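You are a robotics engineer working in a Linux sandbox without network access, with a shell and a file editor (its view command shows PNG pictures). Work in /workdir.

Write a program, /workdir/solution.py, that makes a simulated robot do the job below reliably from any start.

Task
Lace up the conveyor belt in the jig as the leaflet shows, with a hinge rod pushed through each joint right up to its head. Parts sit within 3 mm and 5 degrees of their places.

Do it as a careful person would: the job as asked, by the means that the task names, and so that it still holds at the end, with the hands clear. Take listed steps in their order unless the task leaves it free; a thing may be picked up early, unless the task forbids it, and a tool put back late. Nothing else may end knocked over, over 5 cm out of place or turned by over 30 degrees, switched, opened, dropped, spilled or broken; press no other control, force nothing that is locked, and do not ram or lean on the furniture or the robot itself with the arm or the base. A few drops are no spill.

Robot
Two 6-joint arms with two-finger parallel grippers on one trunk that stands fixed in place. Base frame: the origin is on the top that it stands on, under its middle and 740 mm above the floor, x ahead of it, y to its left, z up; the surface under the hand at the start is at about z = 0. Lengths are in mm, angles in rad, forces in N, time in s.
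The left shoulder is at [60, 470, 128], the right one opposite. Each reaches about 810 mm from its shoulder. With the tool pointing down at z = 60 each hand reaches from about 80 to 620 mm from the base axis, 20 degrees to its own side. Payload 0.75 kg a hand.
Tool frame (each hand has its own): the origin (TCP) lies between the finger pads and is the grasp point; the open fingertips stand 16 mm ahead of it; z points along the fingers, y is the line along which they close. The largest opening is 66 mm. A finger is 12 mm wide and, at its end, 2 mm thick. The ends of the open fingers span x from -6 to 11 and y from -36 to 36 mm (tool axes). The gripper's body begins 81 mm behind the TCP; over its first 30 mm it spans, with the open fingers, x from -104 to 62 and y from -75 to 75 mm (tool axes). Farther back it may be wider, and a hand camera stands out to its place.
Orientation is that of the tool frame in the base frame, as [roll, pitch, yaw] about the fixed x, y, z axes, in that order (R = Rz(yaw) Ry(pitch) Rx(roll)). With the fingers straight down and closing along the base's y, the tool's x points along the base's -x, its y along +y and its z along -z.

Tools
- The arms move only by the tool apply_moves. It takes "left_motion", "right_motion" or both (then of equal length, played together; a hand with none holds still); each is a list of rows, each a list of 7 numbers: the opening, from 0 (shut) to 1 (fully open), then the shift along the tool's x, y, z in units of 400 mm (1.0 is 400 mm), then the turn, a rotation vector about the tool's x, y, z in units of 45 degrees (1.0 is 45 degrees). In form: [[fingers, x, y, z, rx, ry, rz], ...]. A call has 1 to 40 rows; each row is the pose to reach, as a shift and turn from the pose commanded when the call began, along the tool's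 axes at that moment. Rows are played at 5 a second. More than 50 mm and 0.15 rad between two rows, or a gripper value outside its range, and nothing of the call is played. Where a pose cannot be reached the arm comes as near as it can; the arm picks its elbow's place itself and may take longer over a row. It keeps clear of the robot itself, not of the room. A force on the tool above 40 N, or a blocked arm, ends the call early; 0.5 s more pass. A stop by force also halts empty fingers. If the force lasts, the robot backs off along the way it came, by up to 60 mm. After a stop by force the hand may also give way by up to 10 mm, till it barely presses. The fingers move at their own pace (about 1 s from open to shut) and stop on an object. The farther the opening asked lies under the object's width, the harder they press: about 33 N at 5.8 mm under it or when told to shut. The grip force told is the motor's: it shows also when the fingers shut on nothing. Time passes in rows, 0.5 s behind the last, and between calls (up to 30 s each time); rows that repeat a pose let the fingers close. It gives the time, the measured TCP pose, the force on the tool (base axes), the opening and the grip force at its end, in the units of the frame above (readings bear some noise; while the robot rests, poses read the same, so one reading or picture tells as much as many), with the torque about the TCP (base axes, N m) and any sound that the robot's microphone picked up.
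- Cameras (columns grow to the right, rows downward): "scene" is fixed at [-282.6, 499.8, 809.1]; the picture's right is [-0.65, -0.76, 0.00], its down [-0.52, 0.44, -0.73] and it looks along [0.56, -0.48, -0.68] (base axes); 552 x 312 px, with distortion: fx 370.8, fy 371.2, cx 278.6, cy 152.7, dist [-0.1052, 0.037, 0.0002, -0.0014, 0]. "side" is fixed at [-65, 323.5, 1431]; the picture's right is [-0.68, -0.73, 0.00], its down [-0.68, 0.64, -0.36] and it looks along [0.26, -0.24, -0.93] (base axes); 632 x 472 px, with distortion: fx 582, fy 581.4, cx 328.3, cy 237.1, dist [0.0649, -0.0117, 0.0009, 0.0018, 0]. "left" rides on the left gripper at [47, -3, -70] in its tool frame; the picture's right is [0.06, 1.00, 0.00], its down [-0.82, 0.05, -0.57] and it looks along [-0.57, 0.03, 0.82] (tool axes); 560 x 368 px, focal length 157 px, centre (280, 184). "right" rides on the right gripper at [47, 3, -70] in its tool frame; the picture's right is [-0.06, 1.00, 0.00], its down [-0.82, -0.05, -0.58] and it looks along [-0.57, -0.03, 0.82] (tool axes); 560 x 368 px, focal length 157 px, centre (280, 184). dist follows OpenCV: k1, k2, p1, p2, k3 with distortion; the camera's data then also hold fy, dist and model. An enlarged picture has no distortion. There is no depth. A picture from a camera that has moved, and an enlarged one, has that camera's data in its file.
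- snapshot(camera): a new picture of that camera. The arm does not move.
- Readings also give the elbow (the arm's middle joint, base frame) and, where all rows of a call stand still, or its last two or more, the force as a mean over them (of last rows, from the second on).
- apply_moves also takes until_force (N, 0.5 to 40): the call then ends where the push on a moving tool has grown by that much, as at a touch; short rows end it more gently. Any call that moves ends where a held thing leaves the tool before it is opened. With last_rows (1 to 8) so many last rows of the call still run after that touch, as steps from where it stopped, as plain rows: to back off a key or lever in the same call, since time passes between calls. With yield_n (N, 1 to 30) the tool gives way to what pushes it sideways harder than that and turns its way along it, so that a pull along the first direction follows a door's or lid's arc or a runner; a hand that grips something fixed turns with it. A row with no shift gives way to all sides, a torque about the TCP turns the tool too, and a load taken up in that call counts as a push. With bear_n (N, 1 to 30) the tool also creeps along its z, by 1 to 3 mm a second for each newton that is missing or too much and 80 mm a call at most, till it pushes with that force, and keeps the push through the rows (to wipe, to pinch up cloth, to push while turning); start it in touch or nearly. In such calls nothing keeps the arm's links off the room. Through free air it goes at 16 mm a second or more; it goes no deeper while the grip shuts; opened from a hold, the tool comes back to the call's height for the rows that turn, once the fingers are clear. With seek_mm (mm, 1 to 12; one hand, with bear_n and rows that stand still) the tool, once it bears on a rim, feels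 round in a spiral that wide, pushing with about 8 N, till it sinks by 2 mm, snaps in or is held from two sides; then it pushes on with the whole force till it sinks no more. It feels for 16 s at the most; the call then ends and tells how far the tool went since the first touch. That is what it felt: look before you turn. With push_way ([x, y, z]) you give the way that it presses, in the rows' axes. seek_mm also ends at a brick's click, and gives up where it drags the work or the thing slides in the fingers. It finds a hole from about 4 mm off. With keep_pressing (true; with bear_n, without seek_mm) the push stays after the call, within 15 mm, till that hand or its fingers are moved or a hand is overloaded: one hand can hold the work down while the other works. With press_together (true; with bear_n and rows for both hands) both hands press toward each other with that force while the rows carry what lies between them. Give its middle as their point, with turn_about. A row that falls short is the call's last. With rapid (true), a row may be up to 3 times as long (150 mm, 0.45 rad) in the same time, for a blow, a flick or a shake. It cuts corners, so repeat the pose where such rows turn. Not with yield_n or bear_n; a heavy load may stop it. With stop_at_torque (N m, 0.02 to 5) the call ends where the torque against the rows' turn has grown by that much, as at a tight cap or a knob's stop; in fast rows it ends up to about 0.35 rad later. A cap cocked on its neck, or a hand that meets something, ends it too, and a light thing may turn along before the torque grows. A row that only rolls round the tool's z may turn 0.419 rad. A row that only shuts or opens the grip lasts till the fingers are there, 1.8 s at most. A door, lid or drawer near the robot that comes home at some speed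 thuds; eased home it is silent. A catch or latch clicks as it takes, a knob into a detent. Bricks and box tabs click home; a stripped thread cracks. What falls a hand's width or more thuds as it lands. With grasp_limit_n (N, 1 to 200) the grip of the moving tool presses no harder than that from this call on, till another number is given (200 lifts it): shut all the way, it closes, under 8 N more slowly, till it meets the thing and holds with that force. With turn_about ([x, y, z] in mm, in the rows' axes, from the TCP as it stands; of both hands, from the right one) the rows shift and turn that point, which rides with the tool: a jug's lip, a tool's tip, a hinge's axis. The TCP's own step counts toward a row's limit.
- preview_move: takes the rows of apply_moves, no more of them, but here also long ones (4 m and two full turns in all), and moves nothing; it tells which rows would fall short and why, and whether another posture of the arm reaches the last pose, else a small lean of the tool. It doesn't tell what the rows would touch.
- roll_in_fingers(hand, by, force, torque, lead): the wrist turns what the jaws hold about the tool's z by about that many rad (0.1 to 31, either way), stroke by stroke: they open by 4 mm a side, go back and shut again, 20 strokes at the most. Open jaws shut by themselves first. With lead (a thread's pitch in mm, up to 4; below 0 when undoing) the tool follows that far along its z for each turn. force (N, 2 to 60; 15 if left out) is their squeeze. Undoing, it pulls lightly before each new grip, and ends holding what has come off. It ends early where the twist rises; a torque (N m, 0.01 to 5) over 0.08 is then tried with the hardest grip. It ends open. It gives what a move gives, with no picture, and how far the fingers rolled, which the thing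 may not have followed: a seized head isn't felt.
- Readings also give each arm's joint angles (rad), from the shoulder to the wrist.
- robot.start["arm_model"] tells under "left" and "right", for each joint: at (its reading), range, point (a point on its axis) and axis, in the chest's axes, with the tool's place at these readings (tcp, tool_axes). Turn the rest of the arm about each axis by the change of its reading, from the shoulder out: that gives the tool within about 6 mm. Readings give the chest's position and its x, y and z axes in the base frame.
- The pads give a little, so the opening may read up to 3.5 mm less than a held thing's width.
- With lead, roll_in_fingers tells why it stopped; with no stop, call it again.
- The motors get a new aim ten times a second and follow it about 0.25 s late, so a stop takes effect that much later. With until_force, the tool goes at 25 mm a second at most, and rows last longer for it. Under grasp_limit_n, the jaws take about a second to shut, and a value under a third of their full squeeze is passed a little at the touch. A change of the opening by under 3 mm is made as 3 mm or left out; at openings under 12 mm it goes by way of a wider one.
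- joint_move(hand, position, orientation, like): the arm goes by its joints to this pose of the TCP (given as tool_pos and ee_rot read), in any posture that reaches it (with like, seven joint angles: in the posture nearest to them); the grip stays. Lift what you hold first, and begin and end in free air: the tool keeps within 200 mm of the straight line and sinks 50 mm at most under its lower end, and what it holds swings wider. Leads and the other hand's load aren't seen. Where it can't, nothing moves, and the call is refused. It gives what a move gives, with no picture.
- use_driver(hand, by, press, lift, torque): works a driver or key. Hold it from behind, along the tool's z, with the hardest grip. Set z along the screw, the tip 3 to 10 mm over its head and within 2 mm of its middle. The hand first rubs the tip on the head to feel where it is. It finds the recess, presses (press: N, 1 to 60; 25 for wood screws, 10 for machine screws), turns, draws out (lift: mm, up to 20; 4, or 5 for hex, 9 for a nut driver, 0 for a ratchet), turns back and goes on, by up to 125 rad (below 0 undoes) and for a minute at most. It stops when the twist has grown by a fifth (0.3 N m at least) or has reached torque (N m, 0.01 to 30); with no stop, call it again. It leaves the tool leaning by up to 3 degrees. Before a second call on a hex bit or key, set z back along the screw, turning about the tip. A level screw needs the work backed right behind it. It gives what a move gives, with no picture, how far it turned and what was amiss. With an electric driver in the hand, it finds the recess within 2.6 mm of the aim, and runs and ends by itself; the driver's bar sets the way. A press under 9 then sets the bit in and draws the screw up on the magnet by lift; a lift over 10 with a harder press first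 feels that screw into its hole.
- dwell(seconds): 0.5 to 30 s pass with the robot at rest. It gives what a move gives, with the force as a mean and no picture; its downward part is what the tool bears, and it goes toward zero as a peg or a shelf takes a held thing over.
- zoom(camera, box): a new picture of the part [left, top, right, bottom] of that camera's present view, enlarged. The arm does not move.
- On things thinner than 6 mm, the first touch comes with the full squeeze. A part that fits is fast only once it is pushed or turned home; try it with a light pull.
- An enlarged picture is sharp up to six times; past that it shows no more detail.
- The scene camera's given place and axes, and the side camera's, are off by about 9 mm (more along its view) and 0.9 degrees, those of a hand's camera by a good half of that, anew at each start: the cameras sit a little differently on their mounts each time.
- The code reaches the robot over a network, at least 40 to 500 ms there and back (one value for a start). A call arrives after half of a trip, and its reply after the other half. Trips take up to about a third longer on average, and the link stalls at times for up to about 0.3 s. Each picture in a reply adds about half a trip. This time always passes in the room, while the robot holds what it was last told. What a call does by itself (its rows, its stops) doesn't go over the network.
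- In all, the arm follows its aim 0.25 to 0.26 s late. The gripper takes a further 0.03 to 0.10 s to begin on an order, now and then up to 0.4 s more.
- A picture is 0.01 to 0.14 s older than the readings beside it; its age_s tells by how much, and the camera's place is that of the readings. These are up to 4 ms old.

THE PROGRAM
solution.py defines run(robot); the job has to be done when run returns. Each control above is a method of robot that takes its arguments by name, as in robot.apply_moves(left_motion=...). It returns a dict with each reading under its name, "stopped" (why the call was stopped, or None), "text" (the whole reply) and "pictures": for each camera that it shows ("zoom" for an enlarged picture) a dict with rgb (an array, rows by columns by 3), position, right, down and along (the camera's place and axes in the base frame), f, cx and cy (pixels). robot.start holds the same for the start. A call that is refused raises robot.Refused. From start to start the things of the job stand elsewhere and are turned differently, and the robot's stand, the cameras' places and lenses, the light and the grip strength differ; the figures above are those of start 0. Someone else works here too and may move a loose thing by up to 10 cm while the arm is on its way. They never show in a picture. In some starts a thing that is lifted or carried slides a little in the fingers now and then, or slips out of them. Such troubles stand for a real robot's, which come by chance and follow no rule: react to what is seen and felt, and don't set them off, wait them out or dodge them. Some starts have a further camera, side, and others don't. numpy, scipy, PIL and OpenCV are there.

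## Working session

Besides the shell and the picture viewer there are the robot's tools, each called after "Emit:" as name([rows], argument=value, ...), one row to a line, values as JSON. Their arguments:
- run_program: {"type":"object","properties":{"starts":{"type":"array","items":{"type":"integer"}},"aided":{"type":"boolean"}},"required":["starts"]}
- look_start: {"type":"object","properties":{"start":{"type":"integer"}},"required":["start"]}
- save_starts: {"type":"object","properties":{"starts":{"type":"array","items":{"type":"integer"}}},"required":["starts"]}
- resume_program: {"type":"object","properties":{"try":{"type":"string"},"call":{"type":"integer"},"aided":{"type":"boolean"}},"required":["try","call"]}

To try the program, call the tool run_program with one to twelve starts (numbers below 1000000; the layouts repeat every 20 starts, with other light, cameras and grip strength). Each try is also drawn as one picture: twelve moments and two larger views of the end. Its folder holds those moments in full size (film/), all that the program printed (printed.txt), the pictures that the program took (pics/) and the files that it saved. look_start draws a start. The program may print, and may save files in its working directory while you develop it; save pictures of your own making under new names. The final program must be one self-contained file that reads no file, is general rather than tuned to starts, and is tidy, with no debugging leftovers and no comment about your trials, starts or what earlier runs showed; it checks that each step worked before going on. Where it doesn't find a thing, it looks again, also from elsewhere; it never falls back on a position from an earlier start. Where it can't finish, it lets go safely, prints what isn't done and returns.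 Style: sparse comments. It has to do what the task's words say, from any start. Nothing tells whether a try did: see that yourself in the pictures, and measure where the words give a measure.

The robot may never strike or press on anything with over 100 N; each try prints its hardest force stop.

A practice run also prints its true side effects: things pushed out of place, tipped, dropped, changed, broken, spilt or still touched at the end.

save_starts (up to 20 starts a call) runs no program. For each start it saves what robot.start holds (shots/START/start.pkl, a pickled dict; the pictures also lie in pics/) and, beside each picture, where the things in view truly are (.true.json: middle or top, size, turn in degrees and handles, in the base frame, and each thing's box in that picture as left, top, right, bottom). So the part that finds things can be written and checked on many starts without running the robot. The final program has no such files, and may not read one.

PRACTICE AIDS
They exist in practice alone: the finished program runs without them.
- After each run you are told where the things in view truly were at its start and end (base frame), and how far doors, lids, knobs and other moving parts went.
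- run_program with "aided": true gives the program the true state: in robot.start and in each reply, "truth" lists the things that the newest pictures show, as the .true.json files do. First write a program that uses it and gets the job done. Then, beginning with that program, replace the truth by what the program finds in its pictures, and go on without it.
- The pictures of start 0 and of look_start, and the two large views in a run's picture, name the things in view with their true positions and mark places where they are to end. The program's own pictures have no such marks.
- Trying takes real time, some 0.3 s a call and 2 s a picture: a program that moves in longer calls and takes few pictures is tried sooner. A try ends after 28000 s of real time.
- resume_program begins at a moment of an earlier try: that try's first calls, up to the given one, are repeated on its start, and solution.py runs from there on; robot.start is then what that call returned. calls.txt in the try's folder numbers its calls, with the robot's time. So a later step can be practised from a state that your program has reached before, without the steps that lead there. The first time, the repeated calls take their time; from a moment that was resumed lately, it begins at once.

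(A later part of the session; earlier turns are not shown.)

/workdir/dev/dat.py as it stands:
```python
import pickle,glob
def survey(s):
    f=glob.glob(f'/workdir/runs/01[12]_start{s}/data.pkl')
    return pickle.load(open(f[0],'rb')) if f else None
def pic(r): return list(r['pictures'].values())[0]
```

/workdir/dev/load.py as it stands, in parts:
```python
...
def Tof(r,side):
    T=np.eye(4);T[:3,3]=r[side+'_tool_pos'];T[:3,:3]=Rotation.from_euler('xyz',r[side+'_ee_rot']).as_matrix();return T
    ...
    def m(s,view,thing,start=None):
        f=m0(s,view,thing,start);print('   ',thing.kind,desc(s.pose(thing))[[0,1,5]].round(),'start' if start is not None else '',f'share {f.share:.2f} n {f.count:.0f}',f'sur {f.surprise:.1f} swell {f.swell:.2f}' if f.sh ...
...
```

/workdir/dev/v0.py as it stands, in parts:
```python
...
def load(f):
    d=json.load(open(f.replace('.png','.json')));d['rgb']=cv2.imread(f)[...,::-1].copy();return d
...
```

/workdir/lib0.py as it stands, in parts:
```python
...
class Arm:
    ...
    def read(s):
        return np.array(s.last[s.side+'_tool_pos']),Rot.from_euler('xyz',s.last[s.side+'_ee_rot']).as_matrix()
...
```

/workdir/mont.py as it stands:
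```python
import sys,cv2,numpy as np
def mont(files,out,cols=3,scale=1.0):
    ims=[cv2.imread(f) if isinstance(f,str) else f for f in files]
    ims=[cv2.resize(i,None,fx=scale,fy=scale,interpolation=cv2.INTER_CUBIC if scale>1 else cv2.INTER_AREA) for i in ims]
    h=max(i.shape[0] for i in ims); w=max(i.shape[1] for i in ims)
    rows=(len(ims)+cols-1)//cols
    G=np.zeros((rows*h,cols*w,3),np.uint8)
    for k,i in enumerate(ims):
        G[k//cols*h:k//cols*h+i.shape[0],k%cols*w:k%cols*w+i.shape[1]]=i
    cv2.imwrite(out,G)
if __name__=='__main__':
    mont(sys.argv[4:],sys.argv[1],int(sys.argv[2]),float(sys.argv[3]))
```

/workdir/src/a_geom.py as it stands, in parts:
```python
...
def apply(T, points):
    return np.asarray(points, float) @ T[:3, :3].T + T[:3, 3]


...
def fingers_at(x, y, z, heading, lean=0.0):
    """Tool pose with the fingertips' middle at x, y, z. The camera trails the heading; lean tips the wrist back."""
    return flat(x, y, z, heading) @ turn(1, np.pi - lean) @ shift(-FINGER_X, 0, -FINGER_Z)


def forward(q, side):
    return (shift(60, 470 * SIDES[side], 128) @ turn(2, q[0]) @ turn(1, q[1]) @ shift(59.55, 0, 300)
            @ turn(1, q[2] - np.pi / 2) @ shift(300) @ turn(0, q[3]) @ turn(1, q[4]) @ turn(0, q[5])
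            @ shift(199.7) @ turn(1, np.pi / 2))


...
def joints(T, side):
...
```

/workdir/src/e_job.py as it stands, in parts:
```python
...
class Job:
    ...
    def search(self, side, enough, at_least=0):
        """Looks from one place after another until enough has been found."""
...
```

```bash
cd /workdir/runs && for s in 3 4 6 7 8; do echo == $s; grep -E "^(grip|seen|slide|placed|SETBACK)" 016_start$s/log.txt | cut -c1-100 | awk '/^slide/{printf "%s | ", $0; next} {print}' | cut -c1-420 | head -24; done
```

```text
== 3
grip left [353.  436.   62.4] [-27.9   9.5  18.7 180.  -15.   -0. ] room 25 slack 95
seen [-21.6  -1.1   2.7  -0.3  -0.2  -0.1]
slide [-19.2  -0.1   1.3  -0.2  -0.1  -0. ] | slide -9 0.2 [-9.8  1.1 -0.3  0.1 -0.   0. ] | slide 3 0 [ 0.8  0.5 -0.6  0.2  0.2 -0. ] | placed True [ 0.6 -1.   0.1 -0.1 -0.   0.2]
SETBACK add_rod (1,) the rod did not go in
grip left [320.4 280.9  21.1] [-27.9   9.5  18.7 180.  -15.   -0. ] room 25 slack 83
seen [-21.8  -0.7   1.1  -0.2  -0.3   0.3]
slide [-18.    1.3   0.8   0.3   0.1  -0. ] | slide -9 0.2 [-9.2  0.2 -0.3  0.3 -0.   0. ] | slide 3 0 [ 1.  -0.6 -0.3  0.2 -0.  -0. ] | placed True [ 0.9 -0.9  0.1 -0.1 -0.1  0.1]
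grip left [ 40.8 225.   95.9] [-26.4   9.5  19.4 180.   -9.   -0. ] room 21 slack 134
seen [-22.3  -0.7   3.3   0.1  -0.   -0. ]
slide [-19.4   0.4   0.3  -0.2  -0.2  -0. ] | slide -9 0.2 [-8.9  0.8  0.1  0.1 -0.1  0.4] | slide 3 0 [ 1.  -0.4  0.2  0.3  0.1  0.2] | placed True [ 0.2 -0.6  0.1  0.1 -0.1  0.6]
grip left [511.  318.8 -83.4] [-26.4  47.5  19.4 180.   -9.   -0. ] room -8 slack 82
seen [-21.6  -0.1   3.2  -0.    0.1   0.3]
slide [-19.9  -0.8   1.7   0.   -0.   -0.7] | slide -9 0.2 [-15.4  -2.5   0.4  -0.3   0.3  -0.4] | slide -9 2.5 [-15.4  -1.3   0.2  -0.3   0.2  -0.7] | slide -9 -2 [-15.3  -2.6  -0.2   0.1   0.3  -0.4] | slide -9 3.5 [-8.1  2.7 -0.8  0.1  0.2  0.1] | slide 3 0 [ 1.1  0.5 -1.   0.4  0.1 -0.2] | placed True [ 1.  -1.7  0.1  0.1 -0.2  0.3]
grip left [173.5 -66.8 -91.7] [-30.2  47.5  17.4 180.  -24.   -0. ] room -23 slack 58
SETBACK add_module (5,) the fingers did not close on the part
grip left [173.4 -66.8 -91.7] [-30.2  47.5  17.4 180.  -24.   -0. ] room -23 slack 58
SETBACK add_module (5,) the fingers did not close on the part
grip left [173.4 -66.8 -91.7] [-30.2  47.5  17.4 180.  -24.   -0. ] room -23 slack 58
SETBACK add_module (5,) the fingers did not close on the part
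grip left [173.4 -66.9 -91.7] [-30.2  47.5  17.4 180.  -24.   -0. ] room -23 slack 58
SETBACK add_module (5,) the fingers did not close on the part
grip left [173.4 -66.9 -91.7] [-30.2  47.5  17.4 180.  -24.   -0. ] room -23 slack 58
SETBACK add_module (5,) the left arm was stopped
grip left [173.4 -66.9 -91.8] [-30.2  47.5  17.4 180.  -24.   -0. ] room -23 slack 58
== 4
grip left [287.6 401.1  96.5] [-27.9   9.5  18.7 180.  -15.   -0. ] room 24 slack 59
seen [-23.1   0.4   2.1  -0.1  -0.7  -0.2]
slide [-18.3  -0.9   2.3  -0.1  -0.1  -0.1] | slide -9 0.2 [-15.8  -3.3   1.9  -0.2   0.3  -0.1] | slide -9 2.5 [-16.   -3.6   1.1  -0.4   0.3  -0.4] | slide -9 -2 [-15.9  -4.6   1.5  -0.1   0.4  -0.4] | slide -9 3.5 [-15.9  -4.6   1.   -0.4   0.2  -0.6] | slide -9 -3 [-15.7  -5.5   1.4  -0.    0.3  -0.4] | SETBACK add_module (1,) the knuckles did not mesh
seen [-22.3  -1.    2.8   0.   -0.9  -0.3]
slide [-18.8  -1.1   2.6   0.   -0.    0.1] | slide -9 0.2 [-15.3  -3.8   2.2  -0.3   0.    0.1] | slide -9 2.5 [-15.5  -4.3   1.3  -0.6  -0.1  -0.2] | slide -9 -2 [-15.5  -4.5   1.5  -0.2   0.2  -0.1] | slide -9 3.5 [-16.   -4.3   1.2  -0.6  -0.1  -0.7] | slide -9 -3 [-15.4  -5.6   1.3  -0.2   0.2  -0.3] | SETBACK add_module (1,) the knuckles did not mesh
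seen [-22.8  -0.4   2.4   0.2  -0.8   0. ]
slide [-18.9  -0.5   1.8  -0.1   0.1  -0.1] | slide -9 0.2 [-15.5  -2.8   1.7  -0.3   0.3  -0.1] | slide -9 2.5 [-15.7  -3.    0.5  -0.6   0.1  -0.3] | slide -9 -2 [-15.6  -3.8   1.1   0.    0.2  -0.2] | slide -9 3.5 [-15.8  -3.5   0.5  -0.6  -0.1  -0.5] | slide -9 -3 [-15.5  -4.9   1.2   0.1   0.3  -0.2] | SETBACK add_module (1,) the knuckles did not mesh
grip left [550.4 326.2 -91.9] [-27.9   9.5  18.7 180.  -15.   -0. ] room 24 slack 59
seen [-23.5  -0.3   2.2  -0.2  -0.6   0. ]
slide [-19.2  -0.3   2.   -0.2   0.   -0.2] | slide -9 0.2 [-15.7  -3.3   1.5  -0.1   0.5  -0.4] | slide -9 2.5 [-15.7  -3.4   1.3  -0.2   0.4  -0.5] | slide -9 -2 [-15.5  -4.2   1.3   0.4   0.6  -0.4] | slide -9 3.5 [-15.8  -3.5   0.7  -0.1   0.1  -0.6] | slide -9 -3 [-15.4  -5.1   0.9   0.3   0.5  -0.3] | SETBACK add_module (1,) the knuckles did not mesh
seen [-23.    1.2   1.    0.4  -0.9   0.3]
slide [-19.3   0.8   0.5  -0.    0.1  -0.2] | slide -9 0.2 [-11.4   0.6   0.7   0.2   0.3   0. ] | slide 3 0 [-10.8   1.   -1.1   1.2   1.5  -0.1] | slide 3 1.5 [ 0.3  1.2 -0.1  0.4  0.2 -0.3] | placed True [-0.1 -0.1  0.1 -0.1 -0.1  0.1]
grip left [278.7 260.6  78.3] [-27.9   9.5  18.7 180.  -15.   -0. ] room 24 slack 77
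seen [-22.   -0.6   3.7  -0.   -0.1  -0. ]
slide [-19.5  -1.    2.2  -0.   -0.1  -0. ] | slide -9 0.2 [-14.9  -2.7   1.8  -0.3   0.   -0.1] | slide -9 2.5 [-15.   -2.9   1.5  -0.3   0.1  -0.4] | slide -9 -2 [-15.   -3.8   1.   -0.3   0.2  -0.3] | slide -9 3.5 [-15.5  -3.5   0.6  -0.5   0.1  -0.8] | slide -9 -3 [-15.   -4.9   1.3  -0.    0.1  -0.3] | SETBACK add_module (2,) the knuckles did not mesh
seen [-23.1   0.8   2.3   0.   -0.2  -0. ]
slide [-19.4  -1.1   2.4  -0.1   0.5  -0.2] | slide -9 0.2 [-15.6  -3.    1.6  -0.2   0.3  -0.1] | slide -9 2.5 [-15.7  -3.1   1.3  -0.5   0.2  -0.5] | slide -9 -2 [-15.5  -4.4   1.4   0.    0.4  -0.2] | slide -9 3.5 [-15.8  -3.6   0.9  -0.5   0.1  -0.9] | slide -9 -3 [-15.2  -5.    1.7   0.    0.3  -0.2] | SETBACK add_module (2,) the knuckles did not mesh
seen [-22.   -0.8   2.1  -0.2   0.   -0.3]
slide [-18.4  -0.5   2.4   0.1  -0.2  -0.1] | slide -9 0.2 [-15.4  -3.7   2.2  -0.1   0.2   0.1] | slide -9 2.5 [-15.6  -3.7   1.8  -0.5  -0.1  -0.1] | slide -9 -2 [-15.2  -4.7   2.3   0.    0.3   0.1] | slide -9 3.5 [-15.6  -4.1   1.4  -0.4  -0.   -0.4] | slide -9 -3 [-15.2  -5.6   2.1  -0.    0.2   0. ] | SETBACK add_module (2,) the knuckles did not mesh
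grip left [278.4 260.6  78.3] [-27.9   9.5  18.7 180.  -15.   -0. ] room 24 slack 78
seen [-22.2   0.4   2.7  -0.   -0.2  -0.2]
slide [-19.9  -1.3   2.2  -0.3   0.1  -0.3] | slide -9 0.2 [-15.4  -2.3   1.4  -0.3   0.2  -0.2] | slide -9 2.5 [-15.3  -3.    0.8  -0.5   0.1  -0.3] | slide -9 -2 [-15.3  -4.3   1.3  -0.1   0.1  -0.3] | slide -9 3.5 [-15.7  -3.7   1.1  -0.3  -0.1  -0.7] | slide -9 -3 [-15.4  -5.5   1.   -0.4   0.3  -0.3] | SETBACK add_module (2,) the knuckles did not mesh
seen [-22.2  -0.5   2.9  -0.1  -0.2   0.1]
slide [-19.6  -1.    1.8  -0.2  -0.2  -0.1] | slide -9 0.2 [-15.4  -2.7   1.4  -0.4   0.1   0. ] | slide -9 2.5 [-15.5  -2.6   0.9  -0.5   0.2  -0.3] | slide -9 -2 [-15.8  -3.    1.3  -0.    0.3  -0.2] | slide -9 3.5 [-15.8  -2.4   0.7  -0.5   0.1  -0.7] | slide -9 -3 [-15.5  -3.7   1.5  -0.1   0.5  -0.3] | SETBACK add_module (2,) the knuckles did not mesh
== 6
grip left [436.4 464.9  31.3] [-27.9   9.5  18.7 180.  -15.   -0. ] room 24 slack 63
seen [-25.1  -0.4   1.3   0.3   0.   -0.5]
slide [-18.3  -0.4   0.8   0.    0.1  -0. ] | slide -9 0.2 [-8.7 -0.6 -0.3 -0.2  0.  -0.1] | slide 3 0 [ 0.8 -0.5  0.4 -0.1  0.1 -0.1] | placed True [ 0.3  0.9 -0.  -0.1 -0.1  0.1]
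grip left [243.3 261.4   1.1] [-27.9   9.5  18.7 180.  -15.   -0. ] room 24 slack 72
seen [-23.5  -1.8   1.8   0.1   0.2  -0.3]
slide [-19.2  -1.6   2.1  -0.3  -0.1   0.1] | slide -9 0.2 [-13.3  -1.8   0.3  -0.2  -0.   -0.4] | slide 3 0 [-0.8 -1.7 -0.1 -0.4 -0.2 -0.5] | placed True [-2.6  0.7 -0.   0.1 -0.  -1.7]
placed True [ 0.3  0.3  0.1  0.1 -0.1 -0.4]
grip left [ 96.9 165.7 174.4] [-27.9   9.5  18.7 180.  -15.   -0. ] room 24 slack 129
seen [-25.9  -2.5   1.8  -0.6  -2.9   0.2]
slide [-20.6  -2.5   1.5  -0.2  -0.   -0.1] | slide -9 0.2 [-13.4  -2.3   0.9  -0.5   0.1  -0.5] | slide 3 0 [-0.2 -2.2  1.  -0.3 -0.1 -0.4] | placed True [-4.5  0.6 -0.1  0.1  0.1 -3.3]
placed False [-4.5  0.5 -0.1  0.1  0.1 -3.3]
SETBACK add_module (3,) the module does not lie in its place
grip right [364.3 -78.6  82.9] [-30.2   9.5  17.4 180.  -24.   -0. ] room 20 slack 30
SETBACK add_module (3,) the part is not in the hand as it was
SETBACK add_module (3,) the part is not in the hand as it was
grip right [364.7 -78.7  83. ] [-30.2   9.5  17.4 180.  -24.   -0. ] room 20 slack 30
SETBACK add_module (3,) the part is not in the hand as it was
SETBACK add_module (3,) the part is not in the hand as it was
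SETBACK add_module (3,) the part is not in the hand as it was
grip right [363.6 -78.   83.6] [-30.2   9.5  17.4 180.  -24.   -0. ] room 20 slack 30
SETBACK add_module (3,) the part is not in the hand as it was
SETBACK add_module (3,) the part is not in the hand as it was
SETBACK add_module (3,) the part is not in the hand as it was
== 7
grip left [ 248.1  409.1 -140.1] [-27.9   9.5  18.7 180.  -15.   -0. ] room 25 slack 51
seen [-22.5  -0.4   2.    0.    0.4  -0.3]
slide [-18.6  -0.6   2.   -0.   -0.4   0.1] | slide -9 0.2 [-16.6  -3.5   1.3  -0.3   0.5  -0.2] | slide -9 2.5 [-16.8  -3.6   1.   -0.4   0.5  -0.4] | slide -9 -2 [-16.4  -4.4   1.2   0.1   0.8  -0.2] | slide -9 3.5 [-16.9  -3.9   0.5  -0.6   0.3  -0.6] | slide -9 -3 [-16.5  -5.3   1.    0.    0.7  -0.2] | SETBACK add_module (1,) the knuckles did not mesh
seen [-23.6  -0.8   2.4   0.3   0.1  -0.3]
slide [-16.7  -1.6   2.9  -0.5  -0.3  -0.1] | slide -9 0.2 [-16.1  -2.1   1.8  -0.2   0.2   0.1] | slide -9 2.5 [-16.1  -2.2   0.2  -0.3   0.2  -0. ] | slide -9 -2 [-16.2  -3.3   1.    0.2   0.6  -0.1] | slide -9 3.5 [-16.5  -3.    0.1  -0.3   0.3  -0.5] | slide -9 -3 [-16.3  -3.6   0.5  -0.1   0.5  -0.3] | SETBACK add_module (1,) the knuckles did not mesh
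seen [-26.   -1.4   2.2   0.3  -0.   -0.4]
slide [-20.5  -1.7   1.7  -0.2   0.1  -0.4] | slide -9 0.2 [-16.5  -3.9   1.2   0.    0.4  -0.3] | slide -9 2.5 [-16.7  -3.7   0.5  -0.6   0.1  -0.4] | slide -9 -2 [-16.7  -4.2   1.   -0.3   0.3  -0.2] | slide -9 3.5 [-16.9  -4.1   0.7  -0.4   0.4  -0.3] | slide -9 -3 [-16.5  -4.6   1.    0.    0.7  -0.1] | SETBACK add_module (1,) the knuckles did not mesh
grip left [ 248.2  407.7 -140.1] [-27.9   9.5  18.7 180.  -15.   -0. ] room 24 slack 48
seen [-22.4   1.5   1.1   0.1   0.3  -0.2]
slide [-17.9   0.4   0.3   0.3   0.3   0.2] | slide -9 0.2 [-7.7  0.8  0.2 -0.1 -0.   0.2] | slide 3 0 [ 0.3  0.8 -0.3  0.1  0.2  0. ] | placed True [ 0.3 -0.9  0.  -0.1 -0.1  0.1]
grip left [308.1 220.7  16.2] [-27.9   9.5  18.7 180.  -15.   -0. ] room 24 slack 67
seen [-24.1  -0.8   1.9   0.2   0.   -0.4]
slide [-18.4  -1.1   1.3  -0.2  -0.1  -0.2] | slide -9 0.2 [-16.3  -2.3   1.4  -0.2   0.4  -0.2] | slide -9 2.5 [-16.4  -2.4   1.2  -0.2   0.4  -0.3] | slide -9 -2 [-16.4  -4.1   0.9  -0.2   0.7  -0.2] | slide -9 3.5 [-16.8  -4.    0.4  -0.6   0.5  -0.7] | slide -9 -3 [-16.6  -5.4   0.6   0.1   0.8  -0.1] | SETBACK add_module (2,) the knuckles did not mesh
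seen [-22.    0.5   2.2   0.2   0.1   0.1]
slide [-18.6   0.2   1.3   0.1   0.1   0.1] | slide -9 0.2 [-9.9  0.8  0.1 -0.   0.   0.2] | slide 3 0 [ 0.1 -0.1  0.1 -0.2  0.1  0. ] | placed True [ 0.7 -0.8  0.  -0.1  0.1  0.2]
grip left [402.1 171.2  -0.9] [-27.9   9.5  18.7 180.  -15.   -0. ] room 24 slack 83
seen [-22.    1.    1.5   0.3   0.2   0. ]
slide [-19.3   0.1   0.4   0.2   0.1  -0.3] | slide -9 0.2 [-9.2 -0.2  0.   0.1  0.2 -0.4] | slide 3 0 [ 0.4 -0.8 -0.   0.1  0.3 -0.1] | placed True [ 0.8 -0.8  0.  -0.1  0.1  0.3]
grip left [556.7 269.7 -25.6] [-30.2  47.5  17.4 180.  -24.   -0. ] room 18 slack 5
seen [-22.6   0.1   1.8   0.2  -0.   -0.2]
slide [-19.3   0.3   1.4   0.1   0.1  -0.1] | slide -9 0.2 [-16.2  -1.7   1.1  -0.2   0.2  -0.3] | slide -9 2.5 [-16.3  -1.9   0.7  -0.3   0.3  -0.4] | slide -9 -2 [-15.9  -2.8   0.8  -0.3   0.4  -0.2] | slide -9 3.5 [-16.6  -1.8   0.4  -0.6   0.3  -0.6] | slide -9 -3 [-16.   -3.6   0.5  -0.2   0.5  -0.2] | SETBACK add_module (4,) the knuckles did not mesh
seen [-23.1   0.7   1.7   0.2  -0.1  -0.2]
slide [-18.7  -0.1   1.6   0.1  -0.1  -0.2] | slide -9 0.2 [-16.7  -3.    1.1  -0.2   0.1  -0.5] | slide -9 2.5 [-16.9  -3.1   0.8  -0.5   0.4  -0.8] | slide -9 -2 [-16.8  -4.3   0.7  -0.3   0.4  -0.6] | slide -9 3.5 [-16.9  -1.8   0.7  -0.5   0.5  -0.7] | slide -9 -3 [-16.3  -4.2   0.8  -0.2   0.3  -0.2] | SETBACK add_module (4,) the knuckles did not mesh
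seen [-22.7  -0.3   2.8   0.1  -0.   -0.2]
== 8
grip left [ 96.2 241.4  93.4] [-27.9   9.5  18.7 180.  -15.   -0. ] room 25 slack 25
seen [-22.8   0.6   3.2  -0.3   3.2   0.1]
slide [-17.6   0.2   2.2  -0.1   0.   -0. ] | slide -9 0.2 [-9.2  0.3  0.5  0.  -0.  -0.2] | slide 3 0 [ 0.7  0.2  0.  -0.  -0.  -0.1] | placed True [-0.2 -0.8 -0.2  0.  -0.1 -0. ]
grip left [319.9 140.3   0.5] [-27.9   9.5  18.7 180.  -15.   -0. ] room 24 slack 38
seen [-21.4   0.8   1.9   0.2   0.    0.1]
slide [-18.9  -0.8   0.9   0.2  -0.1  -0.1] | slide -9 0.2 [-9.1  0.3  0.9 -0.2 -0.3  0. ] | slide 3 0 [ 1.4 -0.1 -0.   0.1 -0.  -0.2] | placed True [ 0.8 -0.1 -0.2 -0.  -0.   0.5]
grip left [316.3 349.  167.2] [-27.9   9.5  18.7 180.  -15.   -0. ] room 18 slack 49
seen [-22.1   0.7   1.1   0.1  -0.1  -0. ]
slide [-18.9   0.9   0.3   0.1  -0.1   0. ] | slide -9 0.2 [-9.1 -0.5  0.  -0.  -0.1  0.3] | slide 3 0 [ 1.4 -0.1  0.2 -0.1 -0.   0.2] | placed True [-0.6  0.4 -0.3 -0.   0.   0.6]
grip left [455.4 207.7  39.5] [-27.9   9.5  18.7 180.  -15.   -0. ] room 13 slack 57
seen [-23.3  -1.    2.4   0.   -0.1  -0. ]
slide [-20.8  -1.2   1.3  -0.2  -0.2  -0.2] | slide -9 0.2 [-8.3  1.6 -0.1  0.4 -0.1 -0.3] | slide 3 0 [ 2.3  0.4 -0.   0.3 -0.  -0.3] | placed True [ 0.9 -0.6 -0.2 -0.1  0.1  0.2]
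grip left [107.1  80.5 165.5] [-26.4   9.5  19.4 180.   -9.   -0. ] room 1 slack 58
seen [-21.3  -0.3   1.8  -0.1  -0.   -0.1]
slide [-17.5  -0.3   1.9  -0.3  -0.    0. ] | slide -9 0.2 [-10.9   0.3   2.1  -0.1  -0.1  -0.2] | slide 3 0 [-0.4  0.1  1.5  0.2  0.1 -0.1] | placed True [ 0.3 -2.1 -0.1 -0.2  0.1  0.1]
```

```bash
cd /workdir/dev && export OPENBLAS_NUM_THREADS=1 && grep -n -A14 "^  \[98\]" ../runs/016_start7/log.txt | cut -c1-220; cat > p2.py <<'E'
from load import *
import pickle,re
R,L=pickle.load(open('../runs/016_start7/rec.pkl','rb'))
t=open('../runs/016_start7/log.txt').read()
a,b=[int(re.search(r'\[%d\] call (\d+)'%n,t).group(1)) for n in (98,102)]
qs=[joints(Tof(R[i][2],'right'),'right') for i in range(a,b) if R[i][0]=='apply_moves']
mv=[m for m in L if m[1]=='right' and any(np.allclose(m[7],q) for q in qs)]
Q=mv[-1][4];goal=forward(Q[-1],'right')
bore=goal@inv(fingers_at(25,0,58,0,.05))
for q in Q:
    T=inv(bore)@forward(q,'right')@inv(fingers_at(15.5,0,-4,0,.17))
    print(apply(T,[[0,0,0],[155,0,0]]).round().ravel())
E
python p2.py
```

```text
364:  [98] call 383 r flat3:0.75/11/s1.0 flat2:1.00/9/s0.5 flight4:1.00/15/s0.3 flat5:1.00/24/s0.9 end0:1.00/11/s0.8
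365-head 1.00 n 13 [ 0.4 -0.2 -0. ]
366-gap -0.4331518666111194 False
367-route [0.3]
368-  [99] call 385 r rod:0.93/71/s0.5 rod:1.00/34/s2.5 flat5:1.00/10/s0.8 flight4:0.97/11/s1.0
369-  [100] call 387 r rod:0.95/77/s0.5 rod:1.00/27/s3.3 flat5:1.00/9/s1.2 flight4:0.94/13/s1.3 flight1:1.00/13/s1.3
370-rod pick err [ 0.3 -0.1  0.6]
371-  [101] call 390 r rod:1.00/83/s0.6 rod:0.86/29/s2.3 flat5:1.00/8/s0.6 flight4:1.00/17/s0.8 flight1:1.00/14/s0.7
372-width 4.5
373-route [4.7]
374-  [102] call 394 r flight4:0.23/8/s3.5 flight4*:0.31/7/s3.0 flat3:1.00/14/s0.3 flat5:0.92/49/s1.7 end0:1.00/11/s0.9
375-hold 1.00 n 68 [ 0.2  0.   0.6 -0.  -0.4 -0.1] w 4.5 tip [1 1 1 1 1 1]
376-  [103] call 396 r
377-tip [-8.7 -4.9 26.7 -0.5 -0.8 -0.6]
378-  [104] call 398 r
[-350.   85.   15. -199.   49.   16.]
[-350.   86.   26. -199.   49.   27.]
[-322.   79.   29. -171.   45.   29.]
[-294.   72.   32. -143.   41.   30.]
[-267.   66.   35. -114.   38.   31.]
[-239.   59.   38.  -86.   34.   33.]
[-211.   53.   41.  -58.   30.   34.]
[-184.   46.   44.  -30.   26.   35.]
[-156.   39.   46.   -2.   23.   37.]
[-128.   33.   49.   26.   19.   38.]
[-101.   26.   52.   53.   15.   40.]
[-73.  20.  55.  81.  11.  41.]
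[-45.  13.  58. 109.   8.  42.]
[-18.   7.  61. 136.   4.  44.]
[ 10.   0.  64. 164.   0.  45.]
[ 10.   0.  64. 164.   0.  45.]
```

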